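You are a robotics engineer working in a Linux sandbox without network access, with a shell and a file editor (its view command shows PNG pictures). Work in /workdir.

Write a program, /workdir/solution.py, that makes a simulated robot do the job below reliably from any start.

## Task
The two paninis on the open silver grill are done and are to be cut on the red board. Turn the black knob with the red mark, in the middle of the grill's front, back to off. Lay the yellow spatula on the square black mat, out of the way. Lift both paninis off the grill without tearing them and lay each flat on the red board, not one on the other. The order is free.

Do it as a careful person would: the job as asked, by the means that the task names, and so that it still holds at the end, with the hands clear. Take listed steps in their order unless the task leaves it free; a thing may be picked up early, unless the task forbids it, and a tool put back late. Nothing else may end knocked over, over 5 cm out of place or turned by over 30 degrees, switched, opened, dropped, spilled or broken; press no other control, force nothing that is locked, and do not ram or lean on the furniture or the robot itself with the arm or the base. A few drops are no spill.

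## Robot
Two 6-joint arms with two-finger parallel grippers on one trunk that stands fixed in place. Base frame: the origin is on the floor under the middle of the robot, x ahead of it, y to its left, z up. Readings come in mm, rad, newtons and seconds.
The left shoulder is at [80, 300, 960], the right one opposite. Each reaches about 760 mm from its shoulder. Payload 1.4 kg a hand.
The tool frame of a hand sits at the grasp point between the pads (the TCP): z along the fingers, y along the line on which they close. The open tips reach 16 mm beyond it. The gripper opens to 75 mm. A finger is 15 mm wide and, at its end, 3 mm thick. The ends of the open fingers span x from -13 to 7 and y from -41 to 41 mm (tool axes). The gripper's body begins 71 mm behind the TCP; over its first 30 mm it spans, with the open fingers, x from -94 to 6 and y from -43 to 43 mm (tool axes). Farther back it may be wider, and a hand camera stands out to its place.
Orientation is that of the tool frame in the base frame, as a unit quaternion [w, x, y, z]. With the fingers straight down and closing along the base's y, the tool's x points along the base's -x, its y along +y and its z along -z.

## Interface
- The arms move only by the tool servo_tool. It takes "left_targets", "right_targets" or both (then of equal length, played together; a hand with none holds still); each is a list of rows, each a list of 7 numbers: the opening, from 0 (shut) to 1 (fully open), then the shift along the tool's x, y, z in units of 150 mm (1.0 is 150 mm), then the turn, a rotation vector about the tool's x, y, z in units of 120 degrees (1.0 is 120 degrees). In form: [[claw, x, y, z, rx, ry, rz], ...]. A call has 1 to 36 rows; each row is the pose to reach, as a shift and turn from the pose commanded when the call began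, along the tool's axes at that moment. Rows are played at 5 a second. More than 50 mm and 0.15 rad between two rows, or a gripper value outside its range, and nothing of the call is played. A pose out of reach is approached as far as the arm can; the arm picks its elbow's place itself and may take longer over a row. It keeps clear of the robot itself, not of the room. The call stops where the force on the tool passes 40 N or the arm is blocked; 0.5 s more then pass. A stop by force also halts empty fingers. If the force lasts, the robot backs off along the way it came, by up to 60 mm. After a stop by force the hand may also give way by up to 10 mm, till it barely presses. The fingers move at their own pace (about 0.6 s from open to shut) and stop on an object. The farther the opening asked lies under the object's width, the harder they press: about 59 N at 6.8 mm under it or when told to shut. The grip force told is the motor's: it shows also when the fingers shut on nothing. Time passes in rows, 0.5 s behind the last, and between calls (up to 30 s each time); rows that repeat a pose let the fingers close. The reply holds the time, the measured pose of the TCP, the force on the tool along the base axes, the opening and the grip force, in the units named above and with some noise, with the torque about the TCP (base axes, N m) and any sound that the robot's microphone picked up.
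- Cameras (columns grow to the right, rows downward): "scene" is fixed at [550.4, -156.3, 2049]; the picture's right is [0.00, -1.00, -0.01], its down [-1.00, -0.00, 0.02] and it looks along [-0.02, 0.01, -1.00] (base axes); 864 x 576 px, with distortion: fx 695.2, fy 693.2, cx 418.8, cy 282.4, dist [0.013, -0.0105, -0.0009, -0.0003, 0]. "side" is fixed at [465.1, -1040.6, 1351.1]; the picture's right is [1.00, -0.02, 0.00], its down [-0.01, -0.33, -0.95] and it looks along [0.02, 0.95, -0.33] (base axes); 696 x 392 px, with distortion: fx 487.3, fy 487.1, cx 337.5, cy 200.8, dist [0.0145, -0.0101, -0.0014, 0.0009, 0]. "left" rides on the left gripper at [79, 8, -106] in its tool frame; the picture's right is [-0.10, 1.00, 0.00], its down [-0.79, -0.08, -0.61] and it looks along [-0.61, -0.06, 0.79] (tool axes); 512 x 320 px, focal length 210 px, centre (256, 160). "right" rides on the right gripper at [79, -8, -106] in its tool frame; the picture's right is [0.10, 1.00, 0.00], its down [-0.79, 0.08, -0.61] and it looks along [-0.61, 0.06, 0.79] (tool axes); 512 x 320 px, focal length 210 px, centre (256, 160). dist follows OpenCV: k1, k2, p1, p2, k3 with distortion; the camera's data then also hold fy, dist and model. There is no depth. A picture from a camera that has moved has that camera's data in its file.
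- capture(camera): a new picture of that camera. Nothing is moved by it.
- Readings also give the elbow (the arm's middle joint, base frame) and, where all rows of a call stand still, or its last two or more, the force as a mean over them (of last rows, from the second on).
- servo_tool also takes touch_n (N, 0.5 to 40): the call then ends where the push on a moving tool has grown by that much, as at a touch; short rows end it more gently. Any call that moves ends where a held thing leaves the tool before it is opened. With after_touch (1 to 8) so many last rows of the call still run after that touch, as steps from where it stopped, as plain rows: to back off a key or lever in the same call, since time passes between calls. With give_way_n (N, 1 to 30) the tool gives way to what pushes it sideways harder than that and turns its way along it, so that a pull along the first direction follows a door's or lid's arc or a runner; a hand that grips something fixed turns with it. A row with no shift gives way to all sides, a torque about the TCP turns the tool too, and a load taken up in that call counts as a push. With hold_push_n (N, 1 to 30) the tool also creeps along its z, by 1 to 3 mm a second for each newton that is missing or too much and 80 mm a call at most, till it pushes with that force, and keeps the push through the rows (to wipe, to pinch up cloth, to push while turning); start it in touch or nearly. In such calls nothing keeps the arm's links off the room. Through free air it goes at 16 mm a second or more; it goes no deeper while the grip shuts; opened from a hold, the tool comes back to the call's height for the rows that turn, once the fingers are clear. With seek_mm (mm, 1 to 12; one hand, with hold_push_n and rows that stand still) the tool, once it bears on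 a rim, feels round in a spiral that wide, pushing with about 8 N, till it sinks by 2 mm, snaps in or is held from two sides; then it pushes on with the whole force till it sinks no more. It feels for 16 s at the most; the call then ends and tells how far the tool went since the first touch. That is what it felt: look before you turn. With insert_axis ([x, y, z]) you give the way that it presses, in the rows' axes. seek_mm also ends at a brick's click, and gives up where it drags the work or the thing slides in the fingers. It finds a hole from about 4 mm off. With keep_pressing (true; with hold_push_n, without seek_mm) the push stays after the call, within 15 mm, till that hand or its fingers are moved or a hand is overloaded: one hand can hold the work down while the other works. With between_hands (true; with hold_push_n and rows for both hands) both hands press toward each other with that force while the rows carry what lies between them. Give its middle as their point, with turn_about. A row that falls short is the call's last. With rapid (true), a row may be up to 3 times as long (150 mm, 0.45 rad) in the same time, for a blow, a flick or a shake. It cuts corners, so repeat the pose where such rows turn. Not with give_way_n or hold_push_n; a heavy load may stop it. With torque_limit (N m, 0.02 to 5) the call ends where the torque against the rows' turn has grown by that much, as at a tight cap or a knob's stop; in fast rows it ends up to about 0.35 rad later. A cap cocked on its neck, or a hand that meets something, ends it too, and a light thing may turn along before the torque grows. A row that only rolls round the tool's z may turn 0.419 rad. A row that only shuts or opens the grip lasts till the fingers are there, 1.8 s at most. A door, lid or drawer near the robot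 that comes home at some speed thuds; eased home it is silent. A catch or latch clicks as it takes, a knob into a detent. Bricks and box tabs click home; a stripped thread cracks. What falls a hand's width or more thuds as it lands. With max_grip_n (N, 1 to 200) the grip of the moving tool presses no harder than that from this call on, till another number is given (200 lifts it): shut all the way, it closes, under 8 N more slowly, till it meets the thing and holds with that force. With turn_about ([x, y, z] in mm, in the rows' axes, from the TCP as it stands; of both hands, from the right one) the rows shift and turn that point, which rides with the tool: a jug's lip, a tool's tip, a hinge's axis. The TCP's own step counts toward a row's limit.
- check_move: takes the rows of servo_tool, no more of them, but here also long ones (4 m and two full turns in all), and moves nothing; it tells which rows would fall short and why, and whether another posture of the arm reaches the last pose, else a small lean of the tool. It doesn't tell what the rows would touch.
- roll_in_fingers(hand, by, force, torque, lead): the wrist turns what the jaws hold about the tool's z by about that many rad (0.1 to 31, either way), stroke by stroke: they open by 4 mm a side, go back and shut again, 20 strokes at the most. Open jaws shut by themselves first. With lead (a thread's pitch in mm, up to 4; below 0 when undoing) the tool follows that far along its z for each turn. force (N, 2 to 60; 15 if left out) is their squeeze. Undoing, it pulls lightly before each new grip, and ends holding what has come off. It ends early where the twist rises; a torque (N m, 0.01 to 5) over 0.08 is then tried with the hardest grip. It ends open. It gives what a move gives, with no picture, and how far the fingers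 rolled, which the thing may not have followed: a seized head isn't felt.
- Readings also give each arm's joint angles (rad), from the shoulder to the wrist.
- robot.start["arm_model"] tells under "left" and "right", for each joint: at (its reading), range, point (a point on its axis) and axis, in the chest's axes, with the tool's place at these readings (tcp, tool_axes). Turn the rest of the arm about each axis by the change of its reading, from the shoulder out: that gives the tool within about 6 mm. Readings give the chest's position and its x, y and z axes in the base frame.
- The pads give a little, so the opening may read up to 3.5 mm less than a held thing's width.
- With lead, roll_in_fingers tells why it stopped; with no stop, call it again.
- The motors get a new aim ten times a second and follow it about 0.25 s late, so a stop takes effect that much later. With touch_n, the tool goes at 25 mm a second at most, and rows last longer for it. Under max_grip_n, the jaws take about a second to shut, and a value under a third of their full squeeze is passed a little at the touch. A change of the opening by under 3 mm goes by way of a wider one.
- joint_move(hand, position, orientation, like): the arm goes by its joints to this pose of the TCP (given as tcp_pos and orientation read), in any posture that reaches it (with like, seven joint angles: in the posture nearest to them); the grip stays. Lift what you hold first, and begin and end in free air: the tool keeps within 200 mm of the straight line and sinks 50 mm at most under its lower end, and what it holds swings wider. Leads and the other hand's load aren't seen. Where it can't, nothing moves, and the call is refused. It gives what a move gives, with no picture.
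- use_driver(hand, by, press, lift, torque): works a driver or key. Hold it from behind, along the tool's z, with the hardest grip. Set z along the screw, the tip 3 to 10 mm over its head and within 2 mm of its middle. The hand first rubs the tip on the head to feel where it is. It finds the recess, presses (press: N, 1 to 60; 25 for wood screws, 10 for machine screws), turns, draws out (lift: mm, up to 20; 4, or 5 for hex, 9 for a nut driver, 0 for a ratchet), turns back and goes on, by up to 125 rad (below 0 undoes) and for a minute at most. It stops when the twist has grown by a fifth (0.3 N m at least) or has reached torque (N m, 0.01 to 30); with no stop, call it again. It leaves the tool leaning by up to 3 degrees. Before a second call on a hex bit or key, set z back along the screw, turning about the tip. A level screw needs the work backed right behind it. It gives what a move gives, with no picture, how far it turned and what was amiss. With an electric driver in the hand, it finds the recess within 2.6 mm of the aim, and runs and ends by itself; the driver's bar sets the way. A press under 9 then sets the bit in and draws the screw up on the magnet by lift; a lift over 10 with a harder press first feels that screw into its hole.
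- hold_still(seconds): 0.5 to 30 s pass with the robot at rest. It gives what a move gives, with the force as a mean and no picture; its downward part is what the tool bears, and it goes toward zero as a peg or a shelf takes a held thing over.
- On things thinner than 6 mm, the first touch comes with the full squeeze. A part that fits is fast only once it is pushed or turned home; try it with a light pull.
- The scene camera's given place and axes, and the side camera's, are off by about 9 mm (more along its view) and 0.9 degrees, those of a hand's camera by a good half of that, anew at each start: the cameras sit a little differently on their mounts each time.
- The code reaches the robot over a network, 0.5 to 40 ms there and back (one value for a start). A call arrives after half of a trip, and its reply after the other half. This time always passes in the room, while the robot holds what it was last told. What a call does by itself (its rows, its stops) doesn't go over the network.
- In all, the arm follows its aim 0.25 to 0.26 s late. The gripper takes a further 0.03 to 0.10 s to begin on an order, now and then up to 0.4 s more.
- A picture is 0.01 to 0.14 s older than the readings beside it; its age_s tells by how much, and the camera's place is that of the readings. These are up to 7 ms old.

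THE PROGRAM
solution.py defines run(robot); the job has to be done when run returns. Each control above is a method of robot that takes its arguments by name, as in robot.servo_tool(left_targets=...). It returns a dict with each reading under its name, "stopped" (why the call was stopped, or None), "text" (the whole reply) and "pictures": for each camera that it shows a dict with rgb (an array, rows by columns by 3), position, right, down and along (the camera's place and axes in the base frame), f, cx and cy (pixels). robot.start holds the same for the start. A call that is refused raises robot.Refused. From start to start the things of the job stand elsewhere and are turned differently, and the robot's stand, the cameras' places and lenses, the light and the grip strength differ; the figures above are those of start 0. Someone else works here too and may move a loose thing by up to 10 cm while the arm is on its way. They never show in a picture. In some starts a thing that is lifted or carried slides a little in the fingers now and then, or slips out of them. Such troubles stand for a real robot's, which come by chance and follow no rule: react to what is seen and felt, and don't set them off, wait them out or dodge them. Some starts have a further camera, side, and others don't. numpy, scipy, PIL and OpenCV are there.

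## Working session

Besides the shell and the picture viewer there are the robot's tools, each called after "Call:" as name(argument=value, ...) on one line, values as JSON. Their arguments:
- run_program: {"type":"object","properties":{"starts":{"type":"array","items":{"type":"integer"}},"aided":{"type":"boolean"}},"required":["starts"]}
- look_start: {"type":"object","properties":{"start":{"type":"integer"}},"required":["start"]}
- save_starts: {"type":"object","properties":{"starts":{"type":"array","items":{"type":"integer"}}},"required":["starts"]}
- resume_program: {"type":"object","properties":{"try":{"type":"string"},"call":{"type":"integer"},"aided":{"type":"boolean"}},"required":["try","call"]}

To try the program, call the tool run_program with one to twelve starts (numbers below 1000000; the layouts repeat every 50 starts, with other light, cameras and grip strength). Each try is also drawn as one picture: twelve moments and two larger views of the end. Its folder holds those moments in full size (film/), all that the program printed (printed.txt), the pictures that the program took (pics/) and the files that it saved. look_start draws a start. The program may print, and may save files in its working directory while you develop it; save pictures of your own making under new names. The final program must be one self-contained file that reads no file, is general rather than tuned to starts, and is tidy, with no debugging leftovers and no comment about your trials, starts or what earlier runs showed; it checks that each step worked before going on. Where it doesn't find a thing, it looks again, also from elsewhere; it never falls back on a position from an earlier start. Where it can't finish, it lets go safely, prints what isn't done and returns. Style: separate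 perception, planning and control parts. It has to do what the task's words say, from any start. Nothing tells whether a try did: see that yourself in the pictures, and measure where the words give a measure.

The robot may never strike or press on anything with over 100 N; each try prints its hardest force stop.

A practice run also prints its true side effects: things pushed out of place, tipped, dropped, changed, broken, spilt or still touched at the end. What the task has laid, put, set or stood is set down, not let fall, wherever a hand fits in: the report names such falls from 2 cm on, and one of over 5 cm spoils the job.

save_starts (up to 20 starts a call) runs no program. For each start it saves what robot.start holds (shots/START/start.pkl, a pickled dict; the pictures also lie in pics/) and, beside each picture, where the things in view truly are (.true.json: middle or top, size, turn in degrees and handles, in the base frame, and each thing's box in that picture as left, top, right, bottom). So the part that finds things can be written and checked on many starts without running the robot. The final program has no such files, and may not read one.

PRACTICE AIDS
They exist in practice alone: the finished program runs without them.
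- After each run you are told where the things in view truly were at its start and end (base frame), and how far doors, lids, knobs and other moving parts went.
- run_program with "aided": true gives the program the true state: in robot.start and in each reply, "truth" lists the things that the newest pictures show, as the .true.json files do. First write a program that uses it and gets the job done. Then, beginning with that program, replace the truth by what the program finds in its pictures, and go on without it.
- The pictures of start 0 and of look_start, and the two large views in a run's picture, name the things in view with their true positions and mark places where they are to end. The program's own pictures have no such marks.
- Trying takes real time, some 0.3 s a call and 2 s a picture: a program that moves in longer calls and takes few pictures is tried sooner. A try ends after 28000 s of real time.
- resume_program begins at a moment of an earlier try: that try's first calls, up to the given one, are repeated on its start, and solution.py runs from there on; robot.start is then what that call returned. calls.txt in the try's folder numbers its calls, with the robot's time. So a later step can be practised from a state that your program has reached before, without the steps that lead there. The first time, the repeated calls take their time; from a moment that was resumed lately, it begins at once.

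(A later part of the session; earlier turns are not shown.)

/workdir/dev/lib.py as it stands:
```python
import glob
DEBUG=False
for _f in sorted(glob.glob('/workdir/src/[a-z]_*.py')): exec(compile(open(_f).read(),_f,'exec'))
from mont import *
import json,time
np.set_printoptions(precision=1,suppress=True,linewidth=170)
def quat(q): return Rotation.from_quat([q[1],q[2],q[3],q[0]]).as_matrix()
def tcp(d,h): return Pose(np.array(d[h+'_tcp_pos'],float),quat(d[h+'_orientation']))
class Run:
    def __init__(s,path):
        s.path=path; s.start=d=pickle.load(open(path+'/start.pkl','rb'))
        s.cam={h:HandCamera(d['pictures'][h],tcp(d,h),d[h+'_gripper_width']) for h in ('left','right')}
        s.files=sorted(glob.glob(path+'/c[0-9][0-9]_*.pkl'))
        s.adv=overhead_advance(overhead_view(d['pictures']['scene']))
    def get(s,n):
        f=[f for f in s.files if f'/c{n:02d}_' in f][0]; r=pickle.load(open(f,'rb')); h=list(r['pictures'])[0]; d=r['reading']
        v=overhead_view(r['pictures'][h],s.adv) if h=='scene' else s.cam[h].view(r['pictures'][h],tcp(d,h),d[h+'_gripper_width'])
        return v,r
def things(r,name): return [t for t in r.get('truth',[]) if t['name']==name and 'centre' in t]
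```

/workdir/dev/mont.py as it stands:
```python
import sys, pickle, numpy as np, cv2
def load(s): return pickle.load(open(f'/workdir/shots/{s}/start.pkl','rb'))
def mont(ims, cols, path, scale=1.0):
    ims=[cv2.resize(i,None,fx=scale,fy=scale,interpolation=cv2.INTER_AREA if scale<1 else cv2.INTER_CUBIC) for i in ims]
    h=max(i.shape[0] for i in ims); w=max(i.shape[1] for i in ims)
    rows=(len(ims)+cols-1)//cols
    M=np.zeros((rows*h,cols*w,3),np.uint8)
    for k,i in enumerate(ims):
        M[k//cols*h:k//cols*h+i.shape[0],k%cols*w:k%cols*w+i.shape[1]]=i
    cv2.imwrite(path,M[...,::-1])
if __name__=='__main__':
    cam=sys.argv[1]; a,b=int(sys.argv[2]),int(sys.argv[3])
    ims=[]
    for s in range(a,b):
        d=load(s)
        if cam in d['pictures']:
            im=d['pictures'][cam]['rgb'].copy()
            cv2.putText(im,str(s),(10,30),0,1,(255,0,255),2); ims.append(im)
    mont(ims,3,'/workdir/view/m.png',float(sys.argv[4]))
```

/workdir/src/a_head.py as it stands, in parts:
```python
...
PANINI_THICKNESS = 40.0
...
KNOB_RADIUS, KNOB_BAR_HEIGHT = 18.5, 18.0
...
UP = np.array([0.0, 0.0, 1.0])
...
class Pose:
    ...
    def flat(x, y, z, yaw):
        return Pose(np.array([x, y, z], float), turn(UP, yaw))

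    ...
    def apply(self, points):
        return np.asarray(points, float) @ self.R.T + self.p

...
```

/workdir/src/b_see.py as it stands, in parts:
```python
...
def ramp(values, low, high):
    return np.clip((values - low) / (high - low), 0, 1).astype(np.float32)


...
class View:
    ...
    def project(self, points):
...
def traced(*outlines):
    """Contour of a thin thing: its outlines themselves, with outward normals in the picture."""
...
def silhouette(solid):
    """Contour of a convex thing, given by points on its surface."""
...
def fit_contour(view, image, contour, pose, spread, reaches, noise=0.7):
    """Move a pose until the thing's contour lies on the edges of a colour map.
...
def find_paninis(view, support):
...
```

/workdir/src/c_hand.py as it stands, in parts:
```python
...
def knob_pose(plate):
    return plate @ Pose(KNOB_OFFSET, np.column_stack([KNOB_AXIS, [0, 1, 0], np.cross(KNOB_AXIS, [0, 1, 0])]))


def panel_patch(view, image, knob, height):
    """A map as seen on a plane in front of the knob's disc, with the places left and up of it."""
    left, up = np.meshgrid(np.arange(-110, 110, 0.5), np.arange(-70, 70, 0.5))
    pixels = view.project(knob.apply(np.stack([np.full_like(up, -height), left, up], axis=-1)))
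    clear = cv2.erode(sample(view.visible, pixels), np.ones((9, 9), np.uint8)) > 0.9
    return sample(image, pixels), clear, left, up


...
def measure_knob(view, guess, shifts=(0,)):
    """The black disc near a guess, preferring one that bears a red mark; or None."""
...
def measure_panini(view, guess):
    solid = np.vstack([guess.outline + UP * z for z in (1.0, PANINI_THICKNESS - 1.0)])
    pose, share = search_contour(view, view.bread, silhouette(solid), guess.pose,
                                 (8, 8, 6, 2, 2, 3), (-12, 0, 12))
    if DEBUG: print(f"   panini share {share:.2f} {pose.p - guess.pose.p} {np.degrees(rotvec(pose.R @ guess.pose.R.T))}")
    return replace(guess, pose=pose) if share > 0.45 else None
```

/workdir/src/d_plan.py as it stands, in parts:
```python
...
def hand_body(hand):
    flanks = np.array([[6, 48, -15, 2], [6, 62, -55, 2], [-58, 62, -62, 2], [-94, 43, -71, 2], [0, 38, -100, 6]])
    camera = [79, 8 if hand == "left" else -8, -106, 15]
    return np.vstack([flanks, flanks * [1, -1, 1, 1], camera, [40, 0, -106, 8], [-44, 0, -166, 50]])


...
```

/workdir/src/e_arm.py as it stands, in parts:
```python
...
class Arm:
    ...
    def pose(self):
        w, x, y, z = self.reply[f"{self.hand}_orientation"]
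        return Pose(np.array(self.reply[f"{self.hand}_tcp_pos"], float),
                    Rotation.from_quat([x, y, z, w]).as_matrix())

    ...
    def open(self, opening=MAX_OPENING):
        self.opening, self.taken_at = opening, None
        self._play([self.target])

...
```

View /workdir/view/m.png

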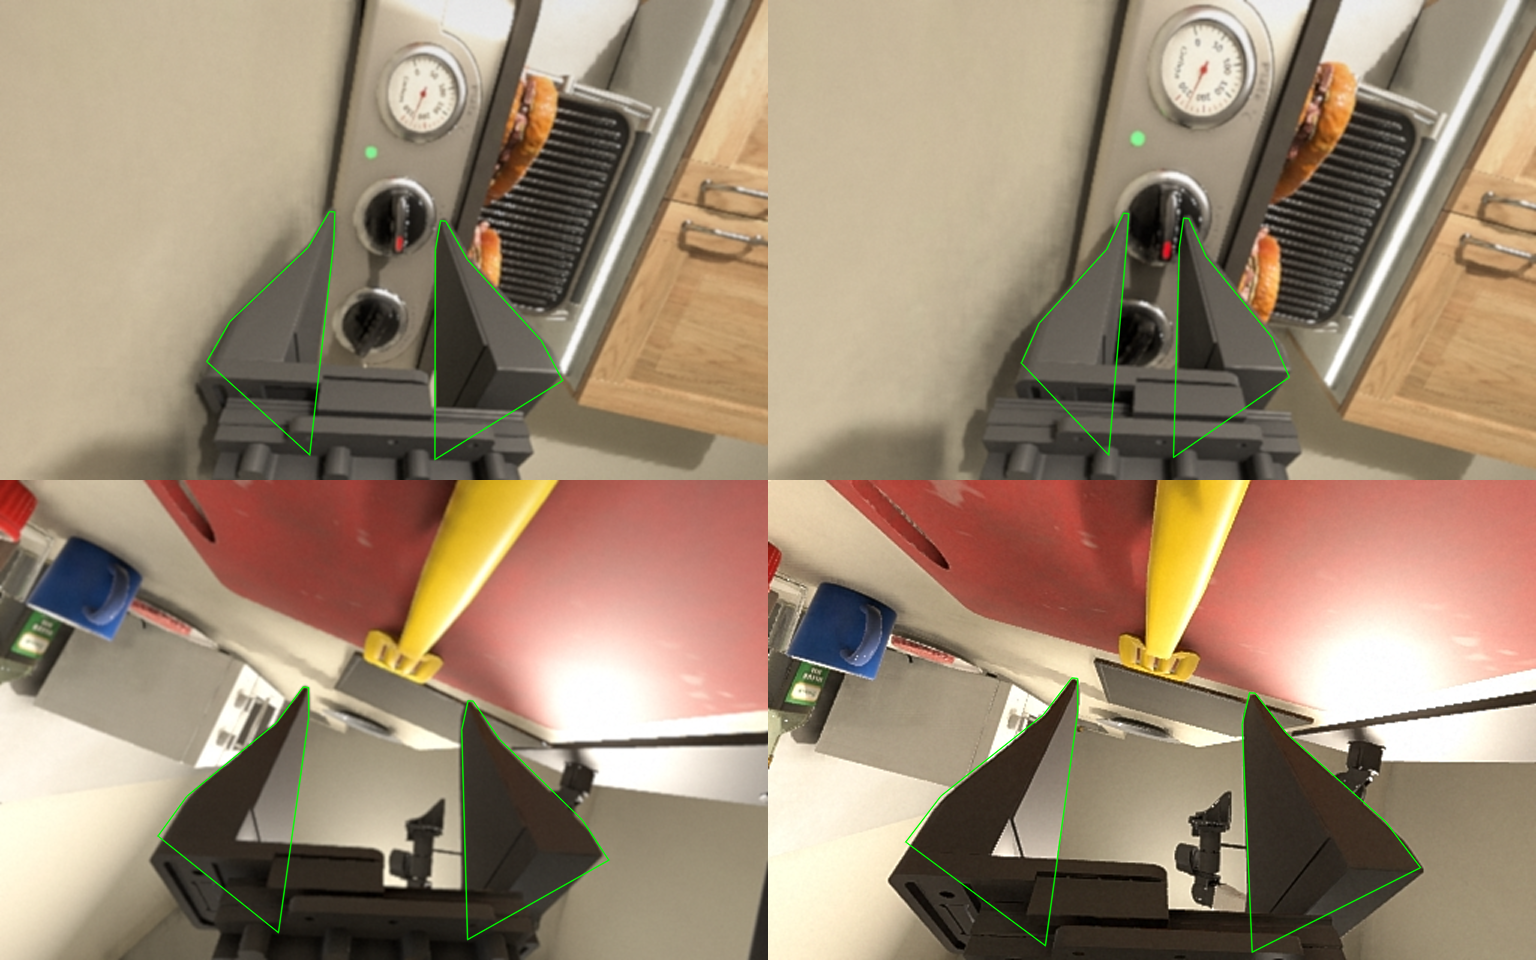

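```bash
cd /workdir/dev; python3 - <<'E'
from lib import *
for run,n,stop in (('009_start7',6,[549,-231,981]),('009_start4',17,[560,-224,977])):
    r=Run('/workdir/runs/'+run); v,rep=r.get(n); T=tcp(rep['reading'],'right'); print(T.R.round(2).tolist(), 'cam',v.pose.p-T.p)
    S=Pose(np.array(stop,float),T.R); print(S.apply(hand_body('right')[:,:3]).round())
E
ls ../runs/009_start7/film | head -20; cat > t10.py <<'E'
from lib import *
import re
for path in sorted(glob.glob('/workdir/runs/00[89]_*')):
    r=Run(path); L=open(path+'/printed.txt').read().split('\n'); cnt=0
    for i,l in enumerate(L):
        if 'knob share' in l and cnt<3:
            cnt+=1
            n=int(re.search(r'pic c(\d+)',L[i-1]).group(1))
            p=np.array(re.search(r'\[(.*?)\]',l).group(1).split(),float)
            v,rep=r.get(n); DEBUG=False
            k=measure_knob(v,Pose(p,knob_pose(Pose.flat(0,0,0,0)).R))
            P,c,le,up=panel_patch(v,v.light,k.pose,0)
            m=c&(np.abs(le)<90); prof=(P*m).sum(1)/(m.sum(1)+1e-6); g=np.gradient(gaussian_filter1d(prof,1.5)); u=up[:,0]
            ok=cv2.erode((m.sum(1)>20).astype(np.uint8)[:,None],np.ones((9,1),np.uint8))[:,0]>0
            top=u[np.argmin(g*ok*(u>28)*(u<42))]; bot=u[np.argmax(g*ok*(u<-30)*(u>-48))]
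            bearings = np.linspace(0, 2 * np.pi, 48, endpoint=False)
            rim = traced(KNOB_RADIUS * np.column_stack([0 * bearings, np.sin(bearings), np.cos(bearings)]))
            d=np.linalg.norm(k.pose.p-v.pose.p)
            o=[]
            for img in (ramp(v.light,0.6,0.1),ramp(v.light,1.0,0.0)):
                q,s=fit_contour(v,img,rim,k.pose,(12,12,12,0,0,0),(4,3,3)); o.append(f"{np.linalg.norm(q.p-v.pose.p)-d:.1f}/{s:.2f}")
            print(path[-11:],n,k.pose.p,f"d{d:.0f}",top,bot,top-bot,f"corr {d*(74/(top-bot)-1):.1f}",*o)
E
python3 t10.py
```

```text
[[0.14, -0.98, 0.15], [-0.71, 0.0, 0.7], [-0.69, -0.2, -0.7]] cam [   8.  -125.6   20.7]
[[ 501. -246.  978.]
 [ 481. -274. 1002.]
 [ 471. -233. 1051.]
 [ 483. -214. 1086.]
 [ 497. -301. 1043.]
 [ 595. -246.  997.]
 [ 602. -274. 1028.]
 [ 592. -234. 1077.]
 [ 567. -214. 1104.]
 [ 571. -301. 1058.]
 [ 552. -362. 1002.]
 [ 539. -334. 1027.]
 [ 518. -316. 1127.]]
[[0.14, -0.98, 0.15], [-0.71, 0.0, 0.7], [-0.69, -0.21, -0.7]] cam [   5.5 -136.9   19.2]
[[ 512. -239.  973.]
 [ 492. -267.  998.]
 [ 482. -226. 1047.]
 [ 494. -207. 1082.]
 [ 508. -294. 1039.]
 [ 606. -239.  993.]
 [ 613. -267. 1024.]
 [ 603. -226. 1073.]
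 [ 578. -207. 1100.]
 [ 582. -294. 1055.]
 [ 563. -355.  998.]
 [ 550. -327. 1023.]
 [ 528. -309. 1123.]]
00_0s.png
01_19s.png
02_40s.png
03_54s.png
04_69s.png
05_83s.png
06_103s.png
07_118s.png
08_139s.png
09_156s.png
10_184s.png
11_194s.png
/008_start0 1 [ 520.5 -522.7  962.2] d177 33.5 -36.0 69.5 corr 11.5 -1.0/0.90 -6.2/0.83
/008_start0 2 [ 517.6 -524.9  961.7] d176 34.5 -38.0 72.5 corr 3.6 -1.1/0.88 -11.3/0.88
/008_start0 4 [ 522.9 -523.8  961. ] d200 34.5 -36.5 71.0 corr 8.4 -1.9/0.92 -9.8/0.85
/008_start2 1 [ 518.8 -516.4  952.9] d199 33.5 -36.0 69.5 corr 12.9 -1.4/0.88 -5.9/0.90
/008_start2 2 [ 522.9 -519.3  952.1] d183 33.0 -36.5 69.5 corr 11.9 0.1/0.90 -6.0/0.85
/008_start2 4 [ 517.5 -517.   953. ] d197 33.0 -36.0 69.0 corr 14.3 -1.0/0.85 -5.4/0.92
008_start25 1 [ 520.8 -567.2  956.8] d221 34.0 -36.5 70.5 corr 11.0 -1.5/0.94 -9.2/0.88
008_start25 2 [ 515.4 -568.3  954.8] d179 33.0 -36.5 69.5 corr 11.6 -2.4/0.85 -7.4/0.90
008_start25 4 [ 515.4 -567.4  959.5] d199 32.5 -36.0 68.5 corr 16.0 -1.3/0.88 -6.7/0.88
/008_start5 1 [ 518.4 -470.4  961. ] d197 33.0 -36.0 69.0 corr 14.3 -1.2/0.81 -5.7/0.94
/008_start5 2 [ 514.8 -470.3  957.2] d180 33.0 -36.5 69.5 corr 11.7 -2.4/0.85 -6.1/0.92
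/008_start5 4 [ 517.8 -470.9  962.1] d203 33.0 -35.5 68.5 corr 16.3 -1.2/0.90 -4.8/0.90
/009_start3 1 [ 513.7 -517.2  951.2] d217 33.0 -36.0 69.0 corr 15.7 -0.7/0.92 -5.1/0.96
/009_start3 2 [ 520.5 -515.7  950.3] d179 32.0 -36.0 68.0 corr 15.8 -1.6/0.92 -3.9/0.90
/009_start3 4 [ 514.2 -516.6  952. ] d209 33.0 -36.0 69.0 corr 15.1 -1.2/0.92 -4.6/0.98
/009_start4 1 [ 527.4 -519.8  942.4] d247 34.5 -38.0 72.5 corr 5.1 -2.3/0.92 -10.0/0.90
/009_start4 2 [ 534.6 -522.7  948.1] d190 35.5 -38.0 73.5 corr 1.3 -2.1/0.81 -6.9/0.85
/009_start4 5 [ 526.3 -517.   944.8] d220 34.0 -38.0 72.0 corr 6.1 -2.6/0.85 -7.2/0.79
/009_start5 1 [ 519.8 -470.2  961.1] d217 34.0 -36.5 70.5 corr 10.8 -1.4/0.88 -7.3/0.88
/009_start5 2 [ 514.2 -470.1  957.2] d177 33.0 -36.0 69.0 corr 12.9 -1.8/0.81 -5.7/0.88
/009_start5 4 [ 517.  -470.8  962.3] d218 33.0 -36.0 69.0 corr 15.8 -1.0/0.92 -5.1/0.92
/009_start7 1 [ 513.8 -521.5  962.5] d195 33.0 -35.5 68.5 corr 15.7 -0.5/0.90 -4.4/0.92
/009_start7 2 [ 511.  -522.3  958.5] d170 32.5 -36.0 68.5 corr 13.6 -0.9/0.81 -5.1/0.90
/009_start7 4 [ 512.4 -522.2  962.7] d208 32.5 -35.5 68.0 corr 18.4 -0.4/0.90 -3.8/0.94
/009_start8 1 [ 518.9 -517.6  956. ] d196 33.0 -36.0 69.0 corr 14.2 -1.4/0.90 -6.8/0.94
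/009_start8 2 [ 517.6 -521.6  958.4] d184 32.5 -37.0 69.5 corr 11.9 -2.0/0.90 -6.1/0.92
/009_start8 4 [ 520.  -518.6  956.1] d222 33.0 -36.5 69.5 corr 14.4 -0.5/0.90 -5.3/0.90
/009_start9 1 [ 512.3 -525.8  962.6] d211 32.0 -35.5 67.5 corr 20.3 0.1/0.94 -3.8/0.96
/009_start9 2 [ 507.9 -524.6  963.6] d173 32.0 -36.0 68.0 corr 15.3 -1.0/0.92 -3.2/0.92
/009_start9 4 [ 513.6 -526.3  963.1] d215 32.5 -36.0 68.5 corr 17.3 -0.9/0.98 -3.5/0.98
```

```bash
cd /workdir/runs; for s in 9 8; do echo == $s; sed -n '/^SCENE/,/^PINCH/p' 009_start$s/printed.txt | sed '/^PINCH/,$d' | grep -vE "pic c|hover|settle" | sed 's/stops so far.*//; s/M\[[^]]*\]//' | cut -c1-150 ; done
```

```text
== 9
SCENE G [ 635 -529 1004]-1 B [ 546 -189  921]-1 M [483 167 916]-90 S [ 546 -189  916]89 -361 [('[ 608 -598 1004]-55', -343), ('[ 612 -464 1004]-35', -
32.5 r travel n22 p[ 539 -237  994] e[-0.4 -3.6 -4.4] 1.1d F[10 -2  4]  w75.1 g0.0   
   spatula share 0.91 [ 4.5 19.6 -6.2] -2.9
34.5 r move n3 p[ 555 -234  980] e[  9.6 -27.   22.9] 7.5d F[ 5 -4 10]  w48.1 g0.0   
spatula: the right hand fell short of its aim
35.5 r open n1 p[ 554 -234  980] e[-0.4  0.2 -0.4] 0.4d F[-7 -3  6]  w75.1 g0.1   
36.6 r move n3 p[ 539 -233 1002] e[ -5.8  22.5 -24.3] 7.0d F[-12   2  -4]  w75.1 g0.1   
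41.2 r travel n20 p[ 285 -495 1034] e[ 14.8   5.3 -25.5] 7.8d F[ 4 -3  3]  w75.1 g0.0   
SCENE G [ 635 -529 1004]-1 B [ 546 -189  921]-1 M [483 167 916]-90 S [ 546 -189  916]89 -361 [('[ 608 -598 1004]-55', -343), ('[ 612 -464 1004]-35', -
45.2 r travel n22 p[ 474 -352 1020] e[ -65.4 -117.8   21.2] 37.3d F[-5  2 -2]  w75.1 g0.1   right hand out of reach, approached as far as the arm can:
spatula: the right hand fell short of its aim
46.0 r open n1 p[ 474 -352 1020] e[0. 0. 0.] 0.0d F[-5  2 -3]  w75.1 g0.1   
46.7 r move n3 p[ 473 -352 1022] e[  7.3  18.8 -46.1] 0.2d F[-5  2 -3]  w75.1 g0.0   right hand out of reach, approached as far as the arm can: row 1 
47.4 r move n3 p[ 473 -351 1023] e[  8.3  18.9 -47.9] 0.2d F[2 0 0]  w75.1 g0.1   right hand out of reach, approached as far as the arm can: row 1 (ro
48.2 r travel n15 p[ 471 -351 1023] e[201.4 148.7 -37. ] 79.7d F[-2  1 -2]  w75.1 g0.0   right hand out of reach, approached as far as the arm can: ro
48.9 r move n3 p[ 472 -352 1024] e[  8.3  18.4 -47.8] 0.4d F[ 5 -2  2]  w75.1 g0.0   right hand out of reach, approached as far as the arm can: row 1 
49.7 r travel n15 p[ 470 -352 1026] e[200.1 148.1 -34.5] 79.2d F[ 4 -2  0]  w75.1 g0.2   right hand out of reach, approached as far as the arm can: ro
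50.4 r move n3 p[ 469 -352 1026] e[  7.3  19.  -47.7] 0.2d F[-1  1 -3]  w75.1 g0.0   right hand out of reach, approached as far as the arm can: row 1 
54.4 r travel n14 p[ 268 -499 1063] e[-1.6  0.7  2.6] 0.9d F[ 4 -2  4]  w75.1 g0.1   
SCENE G [ 635 -529 1004]-1 B [ 546 -189  921]-1 M [483 167 916]-90 S [ 546 -189  916]89 -361 [('[ 615 -465 1004]-37', -199), ('[ 609 -600 1004]-56', -
59.4 r travel n22 p[ 539 -236  996] e[-0.4 -2.8 -2.2] 1.1d F[11 -3  3]  w75.1 g0.0   
   spatula share 0.94 [ 4.4 19.7 -5.8] -2.9
60.7 r move n3 p[ 553 -225  983] e[  7.6 -18.5  25. ] 5.6d F[-4 -2  6]  w57.0 g0.1 K-0.4  
64.4 r move n6 p[ 556 -159  946] e[ 4.4 23.2 12.8] 8.2d F[-2  1 -1]  w48.1 g0.1 S563,-132,937/-88.0/0 stopped in row 6 (right hand): the force on the 
spatula: stopped in row 6 (right hand): the force on the tool passed its limit at 40 N (the readings are from after the stop); the commanded pose is n
65.3 r open n1 p[ 559 -159  949] e[2.8 0.4 3. ] 1.1d F[1 0 0]  w75.1 g0.0   
66.5 r move n3 p[ 550 -186  983] e[-1.5  0.7 -4.5] 1.1d F[-5  2 -2]  w75.1 g0.0   
71.6 r travel n23 p[ 272 -498 1062] e[1.5 1.9 2.4] 0.9d F[ 3 -4  4]  w75.1 g0.1   
SCENE G [ 635 -529 1004]-1 B [ 546 -189  921]-1 M [483 169 916]-90 S [ 560 -139  916]91 -312 [('[ 608 -598 1004]-55', -343), ('[ 612 -464 1004]-35', -
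77.2 r travel n21 p[ 554 -187  993] e[-0.7 -4.1 -5.2] 1.7d F[ 1 -2  0]  w75.1 g0.0   
   spatula share 0.91 [ 4.6 28.2 -8.1] -2.5
79.2 r move n4 p[ 558 -149  948] e[-1.7 -1.6 -8.2] 1.6d F[12  0  1]  w48.1 g0.1   
82.3 r move n6 p[ 568 -122  951] e[ 2.   0.5 19.4] 2.5d F[0 0 1]  w48.1 g0.1   
84.5 r shut n2 p[ 567 -122  946] e[ 1.8  0.4 14.6] 2.0d F[0 0 1]  w17.8 g26.5 S569,-132,937/-90.0/0  
86.5 r move n7 p[ 565 -122  986] e[-0.4  0.5  9.9] 1.7d F[-6 -1 -3]  w17.8 g27.3 S567,-132,977/-90.0/1  
90.4 r travel n17 p[466 146 962] e[ -2.3  -3.3 -19.3] 2.8d F[-2 -3 -3]  w17.8 g27.3 S462,133,949/-125.0/4  
94.1 r move n7 p[468 149 946] e[0.6 0.1 9.7] 1.4d F[6 7 2]  w17.8 g26.6 S464,137,932/-125.0/1  
95.0 r open n1 p[469 150 947] e[ 1.4  0.7 10.7] 1.7d F[4 5 1]  w47.7 g0.0   
96.1 r move n3 p[ 470  150 1011] e[ 2.   1.5 19. ] 2.8d F[ -8 -11  -5]  w47.7 g0.0   
101.7 r travel n25 p[ 272 -502 1062] e[ 1.8 -1.7  2.4] 1.5d F[ 5 -3  5]  w74.7 g0.1   
SCENE G [ 635 -529 1004]-1 B [ 546 -189  921]-1 M [483 168 916]-90 S [466 130 916]54 -15 [('[ 613 -464 1004]-35', -199), ('[ 608 -598 1004]-55', -343)
105.9 l travel n14 p[ 452  127 1015] e[0.  1.5 1. ] 0.7d F[0 0 0]  w75.1 g0.0   
   spatula share 0.85 [-3.4  5.8  9.4] 1.1
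106.9 l move n2 p[449 130 978] e[-0.5 -0.2 -7.4] 1.7d F[ 1  0 -1]  w48.1 g0.1   
109.4 l move n6 p[456 127 964] e[ 0.5  0.7 13. ] 1.5d F[1 0 2]  w48.1 g0.2   
111.5 l shut n2 p[456 128 962] e[ 0.4  1.1 10. ] 1.5d F[-2  0  1]  w18.1 g26.4   
113.5 l move n7 p[ 454  128 1002] e[-1.   1.   5.2] 1.0d F[-6  2 -5]  w18.1 g26.8 S462,138,972/-125.0/1  
114.8 l travel n4 p[465 152 994] e[-0.8  0.9 -2.8] 0.7d F[-2  0 -2]  w18.1 g26.8 S471,158,964/-135.0/2  
117.0 l move n7 p[466 151 960] e[ 0.3 -0.8  8.7] 0.9d F[ 6 -1  8]  w18.1 g26.6 S473,157,932/-135.0/1  
118.4 l open n1 p[465 151 961] e[-0.2 -0.7  9.7] 0.9d F[2 0 0]  w48.1 g0.0 S473,157,932/-135.0/0  
119.5 l move n3 p[ 464  152 1007] e[-1.3  0.5  0.4] 0.9d F[-8  0 -4]  w48.1 g0.1   
122.7 l travel n13 p[ 271  500 1058] e[ 1.  -0.4 -2.5] 1.2d F[3 2 4]  w75.1 g0.0   
SCENE G [ 635 -529 1004]-1 B [ 546 -189  921]-1 M [483 168 916]-90 S [475 149 916]45 21 [('[ 613 -465 1004]-35', -199), ('[ 608 -598 1004]-55', -343)]
== 8
SCENE G [ 642 -520 1004]-0 B [ 548 -182  921]0 M [570 246 916]-75 S [ 548 -184  916]90 -408 [('[ 615 -592 1004]-54', -348), ('[ 616 -457 1004]-37', -2
31.9 r travel n20 p[ 528 -197 1012] e[-4.  -1.1  0.6] 0.4d F[-9 -4 -4]  w75.1 g0.0 A550,-180,915  
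   spatula share 0.95 [-2.3 -4.9  4.6] -3.0
33.4 r move n2 p[ 533 -198  978] e[-1.2  1.9 -0.9] 0.4d F[-2 -2 -1]  w58.1 g0.1   
35.1 r move n6 p[ 545 -197  952] e[-1.2  3.   6.1] 0.4d F[2 1 2]  w48.1 g0.1   
37.5 r shut n2 p[ 546 -199  951] e[0.2 1.6 4.5] 0.7d F[0 1 2]  w18.4 g27.7   
39.5 r move n7 p[ 544 -200  991] e[-1.9  0.7  0.2] 0.2d F[-7 -3 -3]  w18.4 g28.4 S548,-182,977/-90.0/1  
41.0 r travel n17 p[ 544 -200 1044] e[  58.7 -189.4   58.3] 33.1d F[-4 -1 -4]  w18.4 g27.9 S549,-182,1030/-90.0/1  right hand out of reach, approached
spatula: the right hand fell short of its aim
42.0 r move n2 p[ 546 -199 1042] e[-0.3 -0.2 -2.4] 0.4d F[3 2 1]  w18.4 g28.3 S551,-182,1027/-90.0/1  
45.4 r move n14 p[ 548 -199  951] e[1.9 0.  0.1] 0.5d F[8 3 4]  w18.4 g27.9 S552,-182,936/-90.0/1  
46.5 r open n1 p[ 546 -199  949] e[ 0.1 -0.2 -2. ] 0.4d F[1 1 0]  w75.1 g0.0   
47.7 r move n3 p[ 535 -201  995] e[ 1.  -3.1 -8.8] 1.0d F[-6 -3 -4]  w75.1 g0.1   
52.0 r travel n19 p[ 274 -503 1057] e[ 4.2 -3.3 -2.9] 1.0d F[ 5 -3  4]  w75.1 g0.1   
SCENE G [ 642 -520 1004]-0 B [ 548 -182  921]0 M [570 246 916]-75 S [ 550 -184  916]90 -409 [('[ 615 -592 1004]-54', -346), ('[ 616 -457 1004]-36', -2
57.5 r travel n20 p[ 532 -198 1011] e[-2.5 -1.7 -0.6] 0.3d F[ 1 -1  1]  w75.1 g0.0 A550,-180,915  
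   spatula share 0.97 [ 0.6 -0.2 -2.3] -2.5
58.7 r move n3 p[ 540 -198  976] e[ 1.3 -1.6  4. ] 0.6d F[4 2 3]  w50.0 g0.0   
62.5 r move n6 p[ 550 -194  943] e[-1.1  3.   4.1] 0.5d F[0 1 3]  w48.1 g0.0   
64.7 r shut n2 p[ 550 -195  940] e[-0.3  2.3  1.2] 0.4d F[2 1 3]  w17.3 g27.5 S550,-183,936/-90.0/1  
66.6 r move n7 p[ 549 -196  981] e[-1.9  1.5 -2.9] 0.2d F[-10  -3  -5]  w17.3 g27.5 S549,-183,977/-90.0/1  
68.2 r travel n18 p[ 549 -196 1037] e[  63.7 -185.4   61.7] 32.1d F[-5 -2 -3]  w17.3 g28.0 S550,-183,1033/-90.0/1  right hand out of reach, approached
spatula: the right hand fell short of its aim
69.2 r move n2 p[ 551 -194 1030] e[ 0.5  0.6 -6.5] 0.6d F[9 3 3]  w17.3 g27.1 S552,-182,1026/-90.0/1  
72.8 r move n15 p[ 554 -195  940] e[3.4 0.2 0.1] 0.4d F[6 2 4]  w17.3 g27.2 S554,-183,936/-90.0/1  
73.9 r open n1 p[ 567 -194  950] e[16.3  1.2  9.4] 4.3d F[6 2 3]  w74.9 g0.1 S553,-183,936/-90.0/1  
75.1 r move n3 p[ 540 -200  983] e[ 1.6 -5.2 -9.8] 1.3d F[-3 -2 -3]  w75.1 g0.0   
79.4 r travel n19 p[ 273 -502 1058] e[ 3.2 -2.4 -2.5] 0.7d F[-1  1 -3]  w75.1 g0.1   
SCENE G [ 642 -520 1004]-0 B [ 548 -182  921]0 M [570 246 916]-75 S [ 552 -185  916]90 -410 [('[ 615 -592 1004]-54', -348), ('[ 616 -457 1004]-36', -2
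84.8 r travel n20 p[ 534 -199 1011] e[-1.6 -2.5 -0.3] 0.8d F[-5 -2 -1]  w75.1 g0.1 A550,-180,915  
   spatula share 0.97 [ 0.2 -0.9 -2.4] -2.6
86.2 r move n3 p[ 540 -199  969] e[-0.2 -1.9 -3.2] 0.1d F[8 3 3]  w47.9 g0.1   
88.7 r move n6 p[ 553 -196  946] e[0.9 1.7 7.3] 0.7d F[4 3 2]  w47.9 g0.1   
90.9 r shut n2 p[ 553 -196  946] e[1.2 1.5 6.7] 0.7d F[0 1 2]  w18.2 g28.0 S554,-183,936/-90.0/2  
92.9 r move n7 p[ 550 -197  986] e[-1.3  0.9  1.7] 0.1d F[-7 -2 -4]  w18.2 g28.0 S552,-183,976/-90.0/2  
96.5 r travel n15 p[485 -16 974] e[-0.3 -4.8 -6.2] 1.1d F[1 1 0]  w18.2 g28.0 S482,-3,963/-58.0/3  
99.7 r move n7 p[492  -5 945] e[6.3 5.6 9.5] 2.3d F[5 5 3]  w18.2 g27.2 S489,7,934/-58.0/1  
100.7 r open n1 p[490  -6 942] e[4.5 4.4 6.7] 1.7d F[2 3 1]  w48.1 g0.1 S488,6,933/-58.0/5  
101.8 r move n3 p[ 487   -9 1000] e[1.3 1.3 8.9] 1.4d F[-7 -6 -4]  w48.1 g0.0   
107.4 r travel n25 p[ 273 -501 1057] e[ 3.4 -1.  -3.3] 0.7d F[ 0  1 -1]  w75.1 g0.1   
SCENE G [ 642 -520 1004]-0 B [ 548 -182  921]0 M [570 246 916]-74 S [488   1 916]121 -213 [('[ 615 -592 1004]-54', -348), ('[ 616 -457 1004]-36', -202
112.2 l travel n18 p[ 473   24 1000] e[-2.6  1.7  0.9] 0.7d F[ 1 -1  2]  w75.1 g0.1   
   spatula share 0.98 [ 7.2 -5.9 12.6] 0.9
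113.2 l move n2 p[482  10 984] e[-0.9  1.3  5.4] 0.4d F[-2  2  2]  w48.1 g0.0   
115.7 l move n6 p[495 -11 950] e[-1.6  1.2 -3.6] 0.6d F[-5  4 -2]  w48.1 g0.1   
117.9 l shut n2 p[497 -12 951] e[ 0.5 -0.4 -2.4] 0.4d F[-1  1  0]  w19.3 g25.6 S493,9,933/-58.0/5  
119.9 l move n7 p[496 -12 990] e[-0.7  0.5 -8.7] 0.8d F[-4  2 -3]  w19.3 g26.0 S492,9,971/-58.0/5  
123.4 l travel n15 p[585 235 977] e[-2.  -1.6 -9.9] 1.6d F[10  1  1]  w19.3 g26.0 S574,242,960/-30.0/5  
126.4 l move n7 p[588 237 949] e[1.7 0.7 7.2] 0.9d F[ 5 -1  1]  w19.3 g25.9 S577,244,934/-30.0/5  
127.4 l open n1 p[588 237 949] e[1.6 0.6 7.1] 0.9d F[1 1 0]  w48.2 g0.1 S578,245,932/-29.0/0  
128.5 l move n3 p[588 237 996] e[ 1.6  1.1 -0.3] 0.6d F[ 0  0 -3]  w48.2 g0.0   
131.9 l travel n14 p[ 273  503 1059] e[ 2.6  2.6 -0.6] 0.4d F[3 1 2]  w75.1 g0.1   
SCENE G [ 642 -520 1004]-0 B [ 548 -182  921]0 M [570 246 916]-75 S [578 243 916]151 21 [('[ 615 -592 1004]-54', -348), ('[ 617 -457 1004]-36', -202)]
```

```bash
cd /workdir/runs; sed -n '/^GRIP 26/,$p' 009_start8/printed.txt | grep -vE "hover" | sed 's/stops so far.*//; s/M\[[^]]*\]//' | cut -c1-150 | head -42; grep -h -m1 "out of reach" 009_start8/printed.txt | cut -c100-700
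```

```text
GRIP 26.0
197.4 r travel n11 p[ 548 -526 1045] e[ 1.  -1.3 -2.8] 0.5d F[ 4 -2  2]  w75.1 g0.0   
   pic c34_right
   panini share 0.82 [-3.  11.5 -1.4] [ 3.1 -1.1 -0.6]
198.4 r move n2 p[ 555 -526 1027] e[-1.2 -0.6  5.6] 0.6d F[-4  1  1]  w75.1 g0.2   
199.2 r settle n1 p[ 556 -526 1020] e[-0.2 -0.9 -1.4] 0.4d F[-4  2  0]  w75.1 g0.0   
   pic c35_right
   panini share 0.89 [ 1.2 -7.6 -4. ] [ 1.6  1.  -5.7]
200.6 r move n4 p[ 570 -539 1016] e[ 1.6  5.1 -1.3] 0.2d F[-5  4  1]  w75.1 g0.0   
201.4 r settle n1 p[ 571 -541 1017] e[ 2.4  3.7 -0.3] 1.0d F[-9  6 -2]  w75.1 g0.0   
202.9 r move n5 p[ 593 -562 1019] e[1.7 4.5 2.3] 1.5d F[-7  4 -1]  w75.1 g0.0 P630,-599,1024  
203.7 r settle n1 p[ 593 -569 1020] e[ 1.2 -2.4  2.9] 0.9d F[1 1 2]  w75.1 g0.1 P630,-607,1024  
   pic c36_right
208.0 r shut n2 p[ 593 -573 1018] e[ 1.5 -6.   1.4] 1.6d F[-11   5   0]  w29.9 g15.4 P631,-611,1025  
209.1 r open n1 p[ 590 -576 1019] e[-1.1 -9.7  1.8] 2.1d F[-1  0  2]  w75.1 g0.1 P633,-608,1024  
210.1 r move n2 p[ 597 -579 1016] e[-1.8 -5.3 -0.8] 1.6d F[-8  4 -3]  w75.1 g0.0 P637,-609,1024  
210.8 r settle n1 p[ 598 -578 1017] e[-0.4 -4.4 -0.3] 0.6d F[-7  4 -2]  w75.1 g0.0   
   pic c37_right
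213.4 r shut n2 p[ 606 -569 1018] e[6.9 5.2 1.2] 1.7d F[ 8 -1  5]  w38.0 g11.6 P642,-605,1025  
214.4 r shut n2 p[ 607 -567 1018] e[8.2 6.7 0.9] 2.2d F[-3  4  1]  w32.2 g15.3 P643,-603,1025  
215.5 r open n1 p[ 601 -577 1019] e[ 2.4 -3.4  1.8] 0.8d F[-4  1 -1]  w75.1 g0.4 P646,-607,1024  
paninis: the fingers found no good hold on it
216.3 r open n1 p[ 601 -577 1019] e[ 2.4 -3.4  1.7] 0.8d F[-3  1  0]  w75.1 g0.0 P645,-607,1024  
217.4 r move n3 p[ 580 -562 1045] e[  2.   -7.8 -12.4] 1.0d F[11 -4  3]  w75.1 g0.0 P644,-607,1024  
220.4 r travel n12 p[ 274 -502 1059] e[ 3.7 -2.  -1.4] 0.3d F[ 5 -4  6]  w75.1 g0.1   
   pic c38_scene
SCENE G [ 642 -520 1004]-0 B [ 548 -182  921]0 M [570 246 916]-75 S [579 243 916]151 21 [('[ 646 -612 1004]-54', -364), ('[ 606 -161  921]-33', 64)]
PINCH Pinch(hand='right', heading=25, tilt=60) [ 645.9 -611.7 1004. ] -54.28624823677543
GRIP 26.0
224.5 r travel n12 p[ 561 -567 1050] e[-1.8 -1.3  3.1] 0.2d F[ 2 -2  2]  w75.1 g0.0 A550,-180,915  
   pic c39_right
   panini share 0.82 [-6.3  9.2 -3.1] [ 4.6  1.2 -0.8]
225.6 r move n2 p[ 569 -566 1024] e[-2.4 -2.   5.5] 0.5d F[-1  0  1]  w75.1 g0.0   
226.3 r settle n1 p[ 572 -566 1019] e[ 0.4 -1.1  0.3] 0.5d F[ 1 -1  1]  w75.1 g0.0   
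   pic c40_right
   panini share 0.85 [ 42.  -14.8  15.2] [-0.  -2.8  1.2]
228.9 r move n10 p[ 628 -584 1028] e[ 0.8  2.7 -6.2] 0.9d F[-8  3 -4]  w75.1 g0.5 P654,-608,1024  
229.7 r settle n1 p[ 628 -585 1028] e[ 0.2  1.8 -5.5] 0.8d F[-7  4 -4]  w75.1 g0.2   
231.5 r move n5 p[ 657 -598 1034] e[1.6 4.4 0.7] 0.6d F[ 6 -2  2]  w75.1 g0.1 P686,-621,1025  
232.3 r settle n1 p[ 657 -598 1034] e[1.5 4.4 0.2] 0.6d F[ 4 -2  2]  w75.1 g0.6   right hand out of reach, approached as far as the arm can: row 1 (ro
   pic c41_right
233.6 r shut n2 p[ 656 -603 1034] e[ 0.5 -0.3  0.8] 0.4d F[-3  2  0]  w55.3 g6.6 P685,-628,1026  
.9 S549,-182,1030/-90.0/1  right hand out of reach, approached as far as the arm can: row 5 (row 5: joint 4 at its end (1 is at the shoulder); short by 15.0 mm and 0.0 rad)
```

```bash
cd /workdir/dev; cat > t11.py <<'E'
from lib import *
import re,sys
def cases(pattern):
    for path in sorted(glob.glob('/workdir/runs/'+pattern)):
        r=Run(path); L=open(path+'/printed.txt').read().split('\n'); cache={}
        for i,l in enumerate(L):
            if l.startswith('PINCH'):
                m=re.search(r"heading=(-?\d+), tilt=(\d+)\) \[(.*?)\] (\S+)",l); p=np.array(m.group(3).split(),float)
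                sn=int(re.findall(r'pic c(\d+)_scene','\n'.join(L[:i]))[-1])
                v,rep=r.get(sn); ps=find_paninis(v,lambda q:np.array([p[2]]*len(q)))
                g=min(ps,key=lambda q:np.linalg.norm(q.pose.p-p)); g=replace(g,pose=Pose(p,g.pose.R))
                ns=[]
                for j in range(i+1,len(L)):
                    if L[j].startswith(('SCENE','PINCH')): break
                    if 'panini share' in L[j]: ns.append(int(re.search(r'pic c(\d+)',L[j-1]).group(1)))
                true=min(things(rep,'panini'),key=lambda t:np.linalg.norm(np.array(t['centre'])-p))['centre'] if things(rep,'panini') else None
                yield path,r,g,int(m.group(1)),int(m.group(2)),ns,true
if __name__=='__main__':
    ims=[]
    for path,r,g,hd,tilt,ns,true in cases(sys.argv[1]):
        for n in ns:
            v,rep=r.get(n); s=measure_panini(v,g) or g
            solid = np.vstack([g.outline + UP * z for z in (1.0, PANINI_THICKNESS - 1.0)])
            im=cv2.resize(v.rgb,None,fx=2,fy=2,interpolation=cv2.INTER_CUBIC)
            for pose,col in ((g.pose,(0,200,255)),(s.pose,(0,255,0))):
                pts,_=silhouette(solid)(v,pose)
                cv2.polylines(im,[((v.project(pose.apply(pts))+0.5)*2*16-8).astype(np.int32)],True,col,1,cv2.LINE_AA,4)
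            b=cv2.resize((np.dstack([v.bread*v.visible]*3)*255).astype(np.uint8),None,fx=2,fy=2)
            im=np.hstack([im[130:450,310:690],b[130:450,310:690]]); cv2.putText(im,f"{path[-8:]} c{n} {(s.pose.p-g.pose.p).round()}",(4,14),0,0.5,(255,0,255),1); ims.append(im)
    mont(ims[:8],2,'/workdir/view/m.png',1.0)
E
python3 t11.py 009_start8
```

```text
(no output)
```

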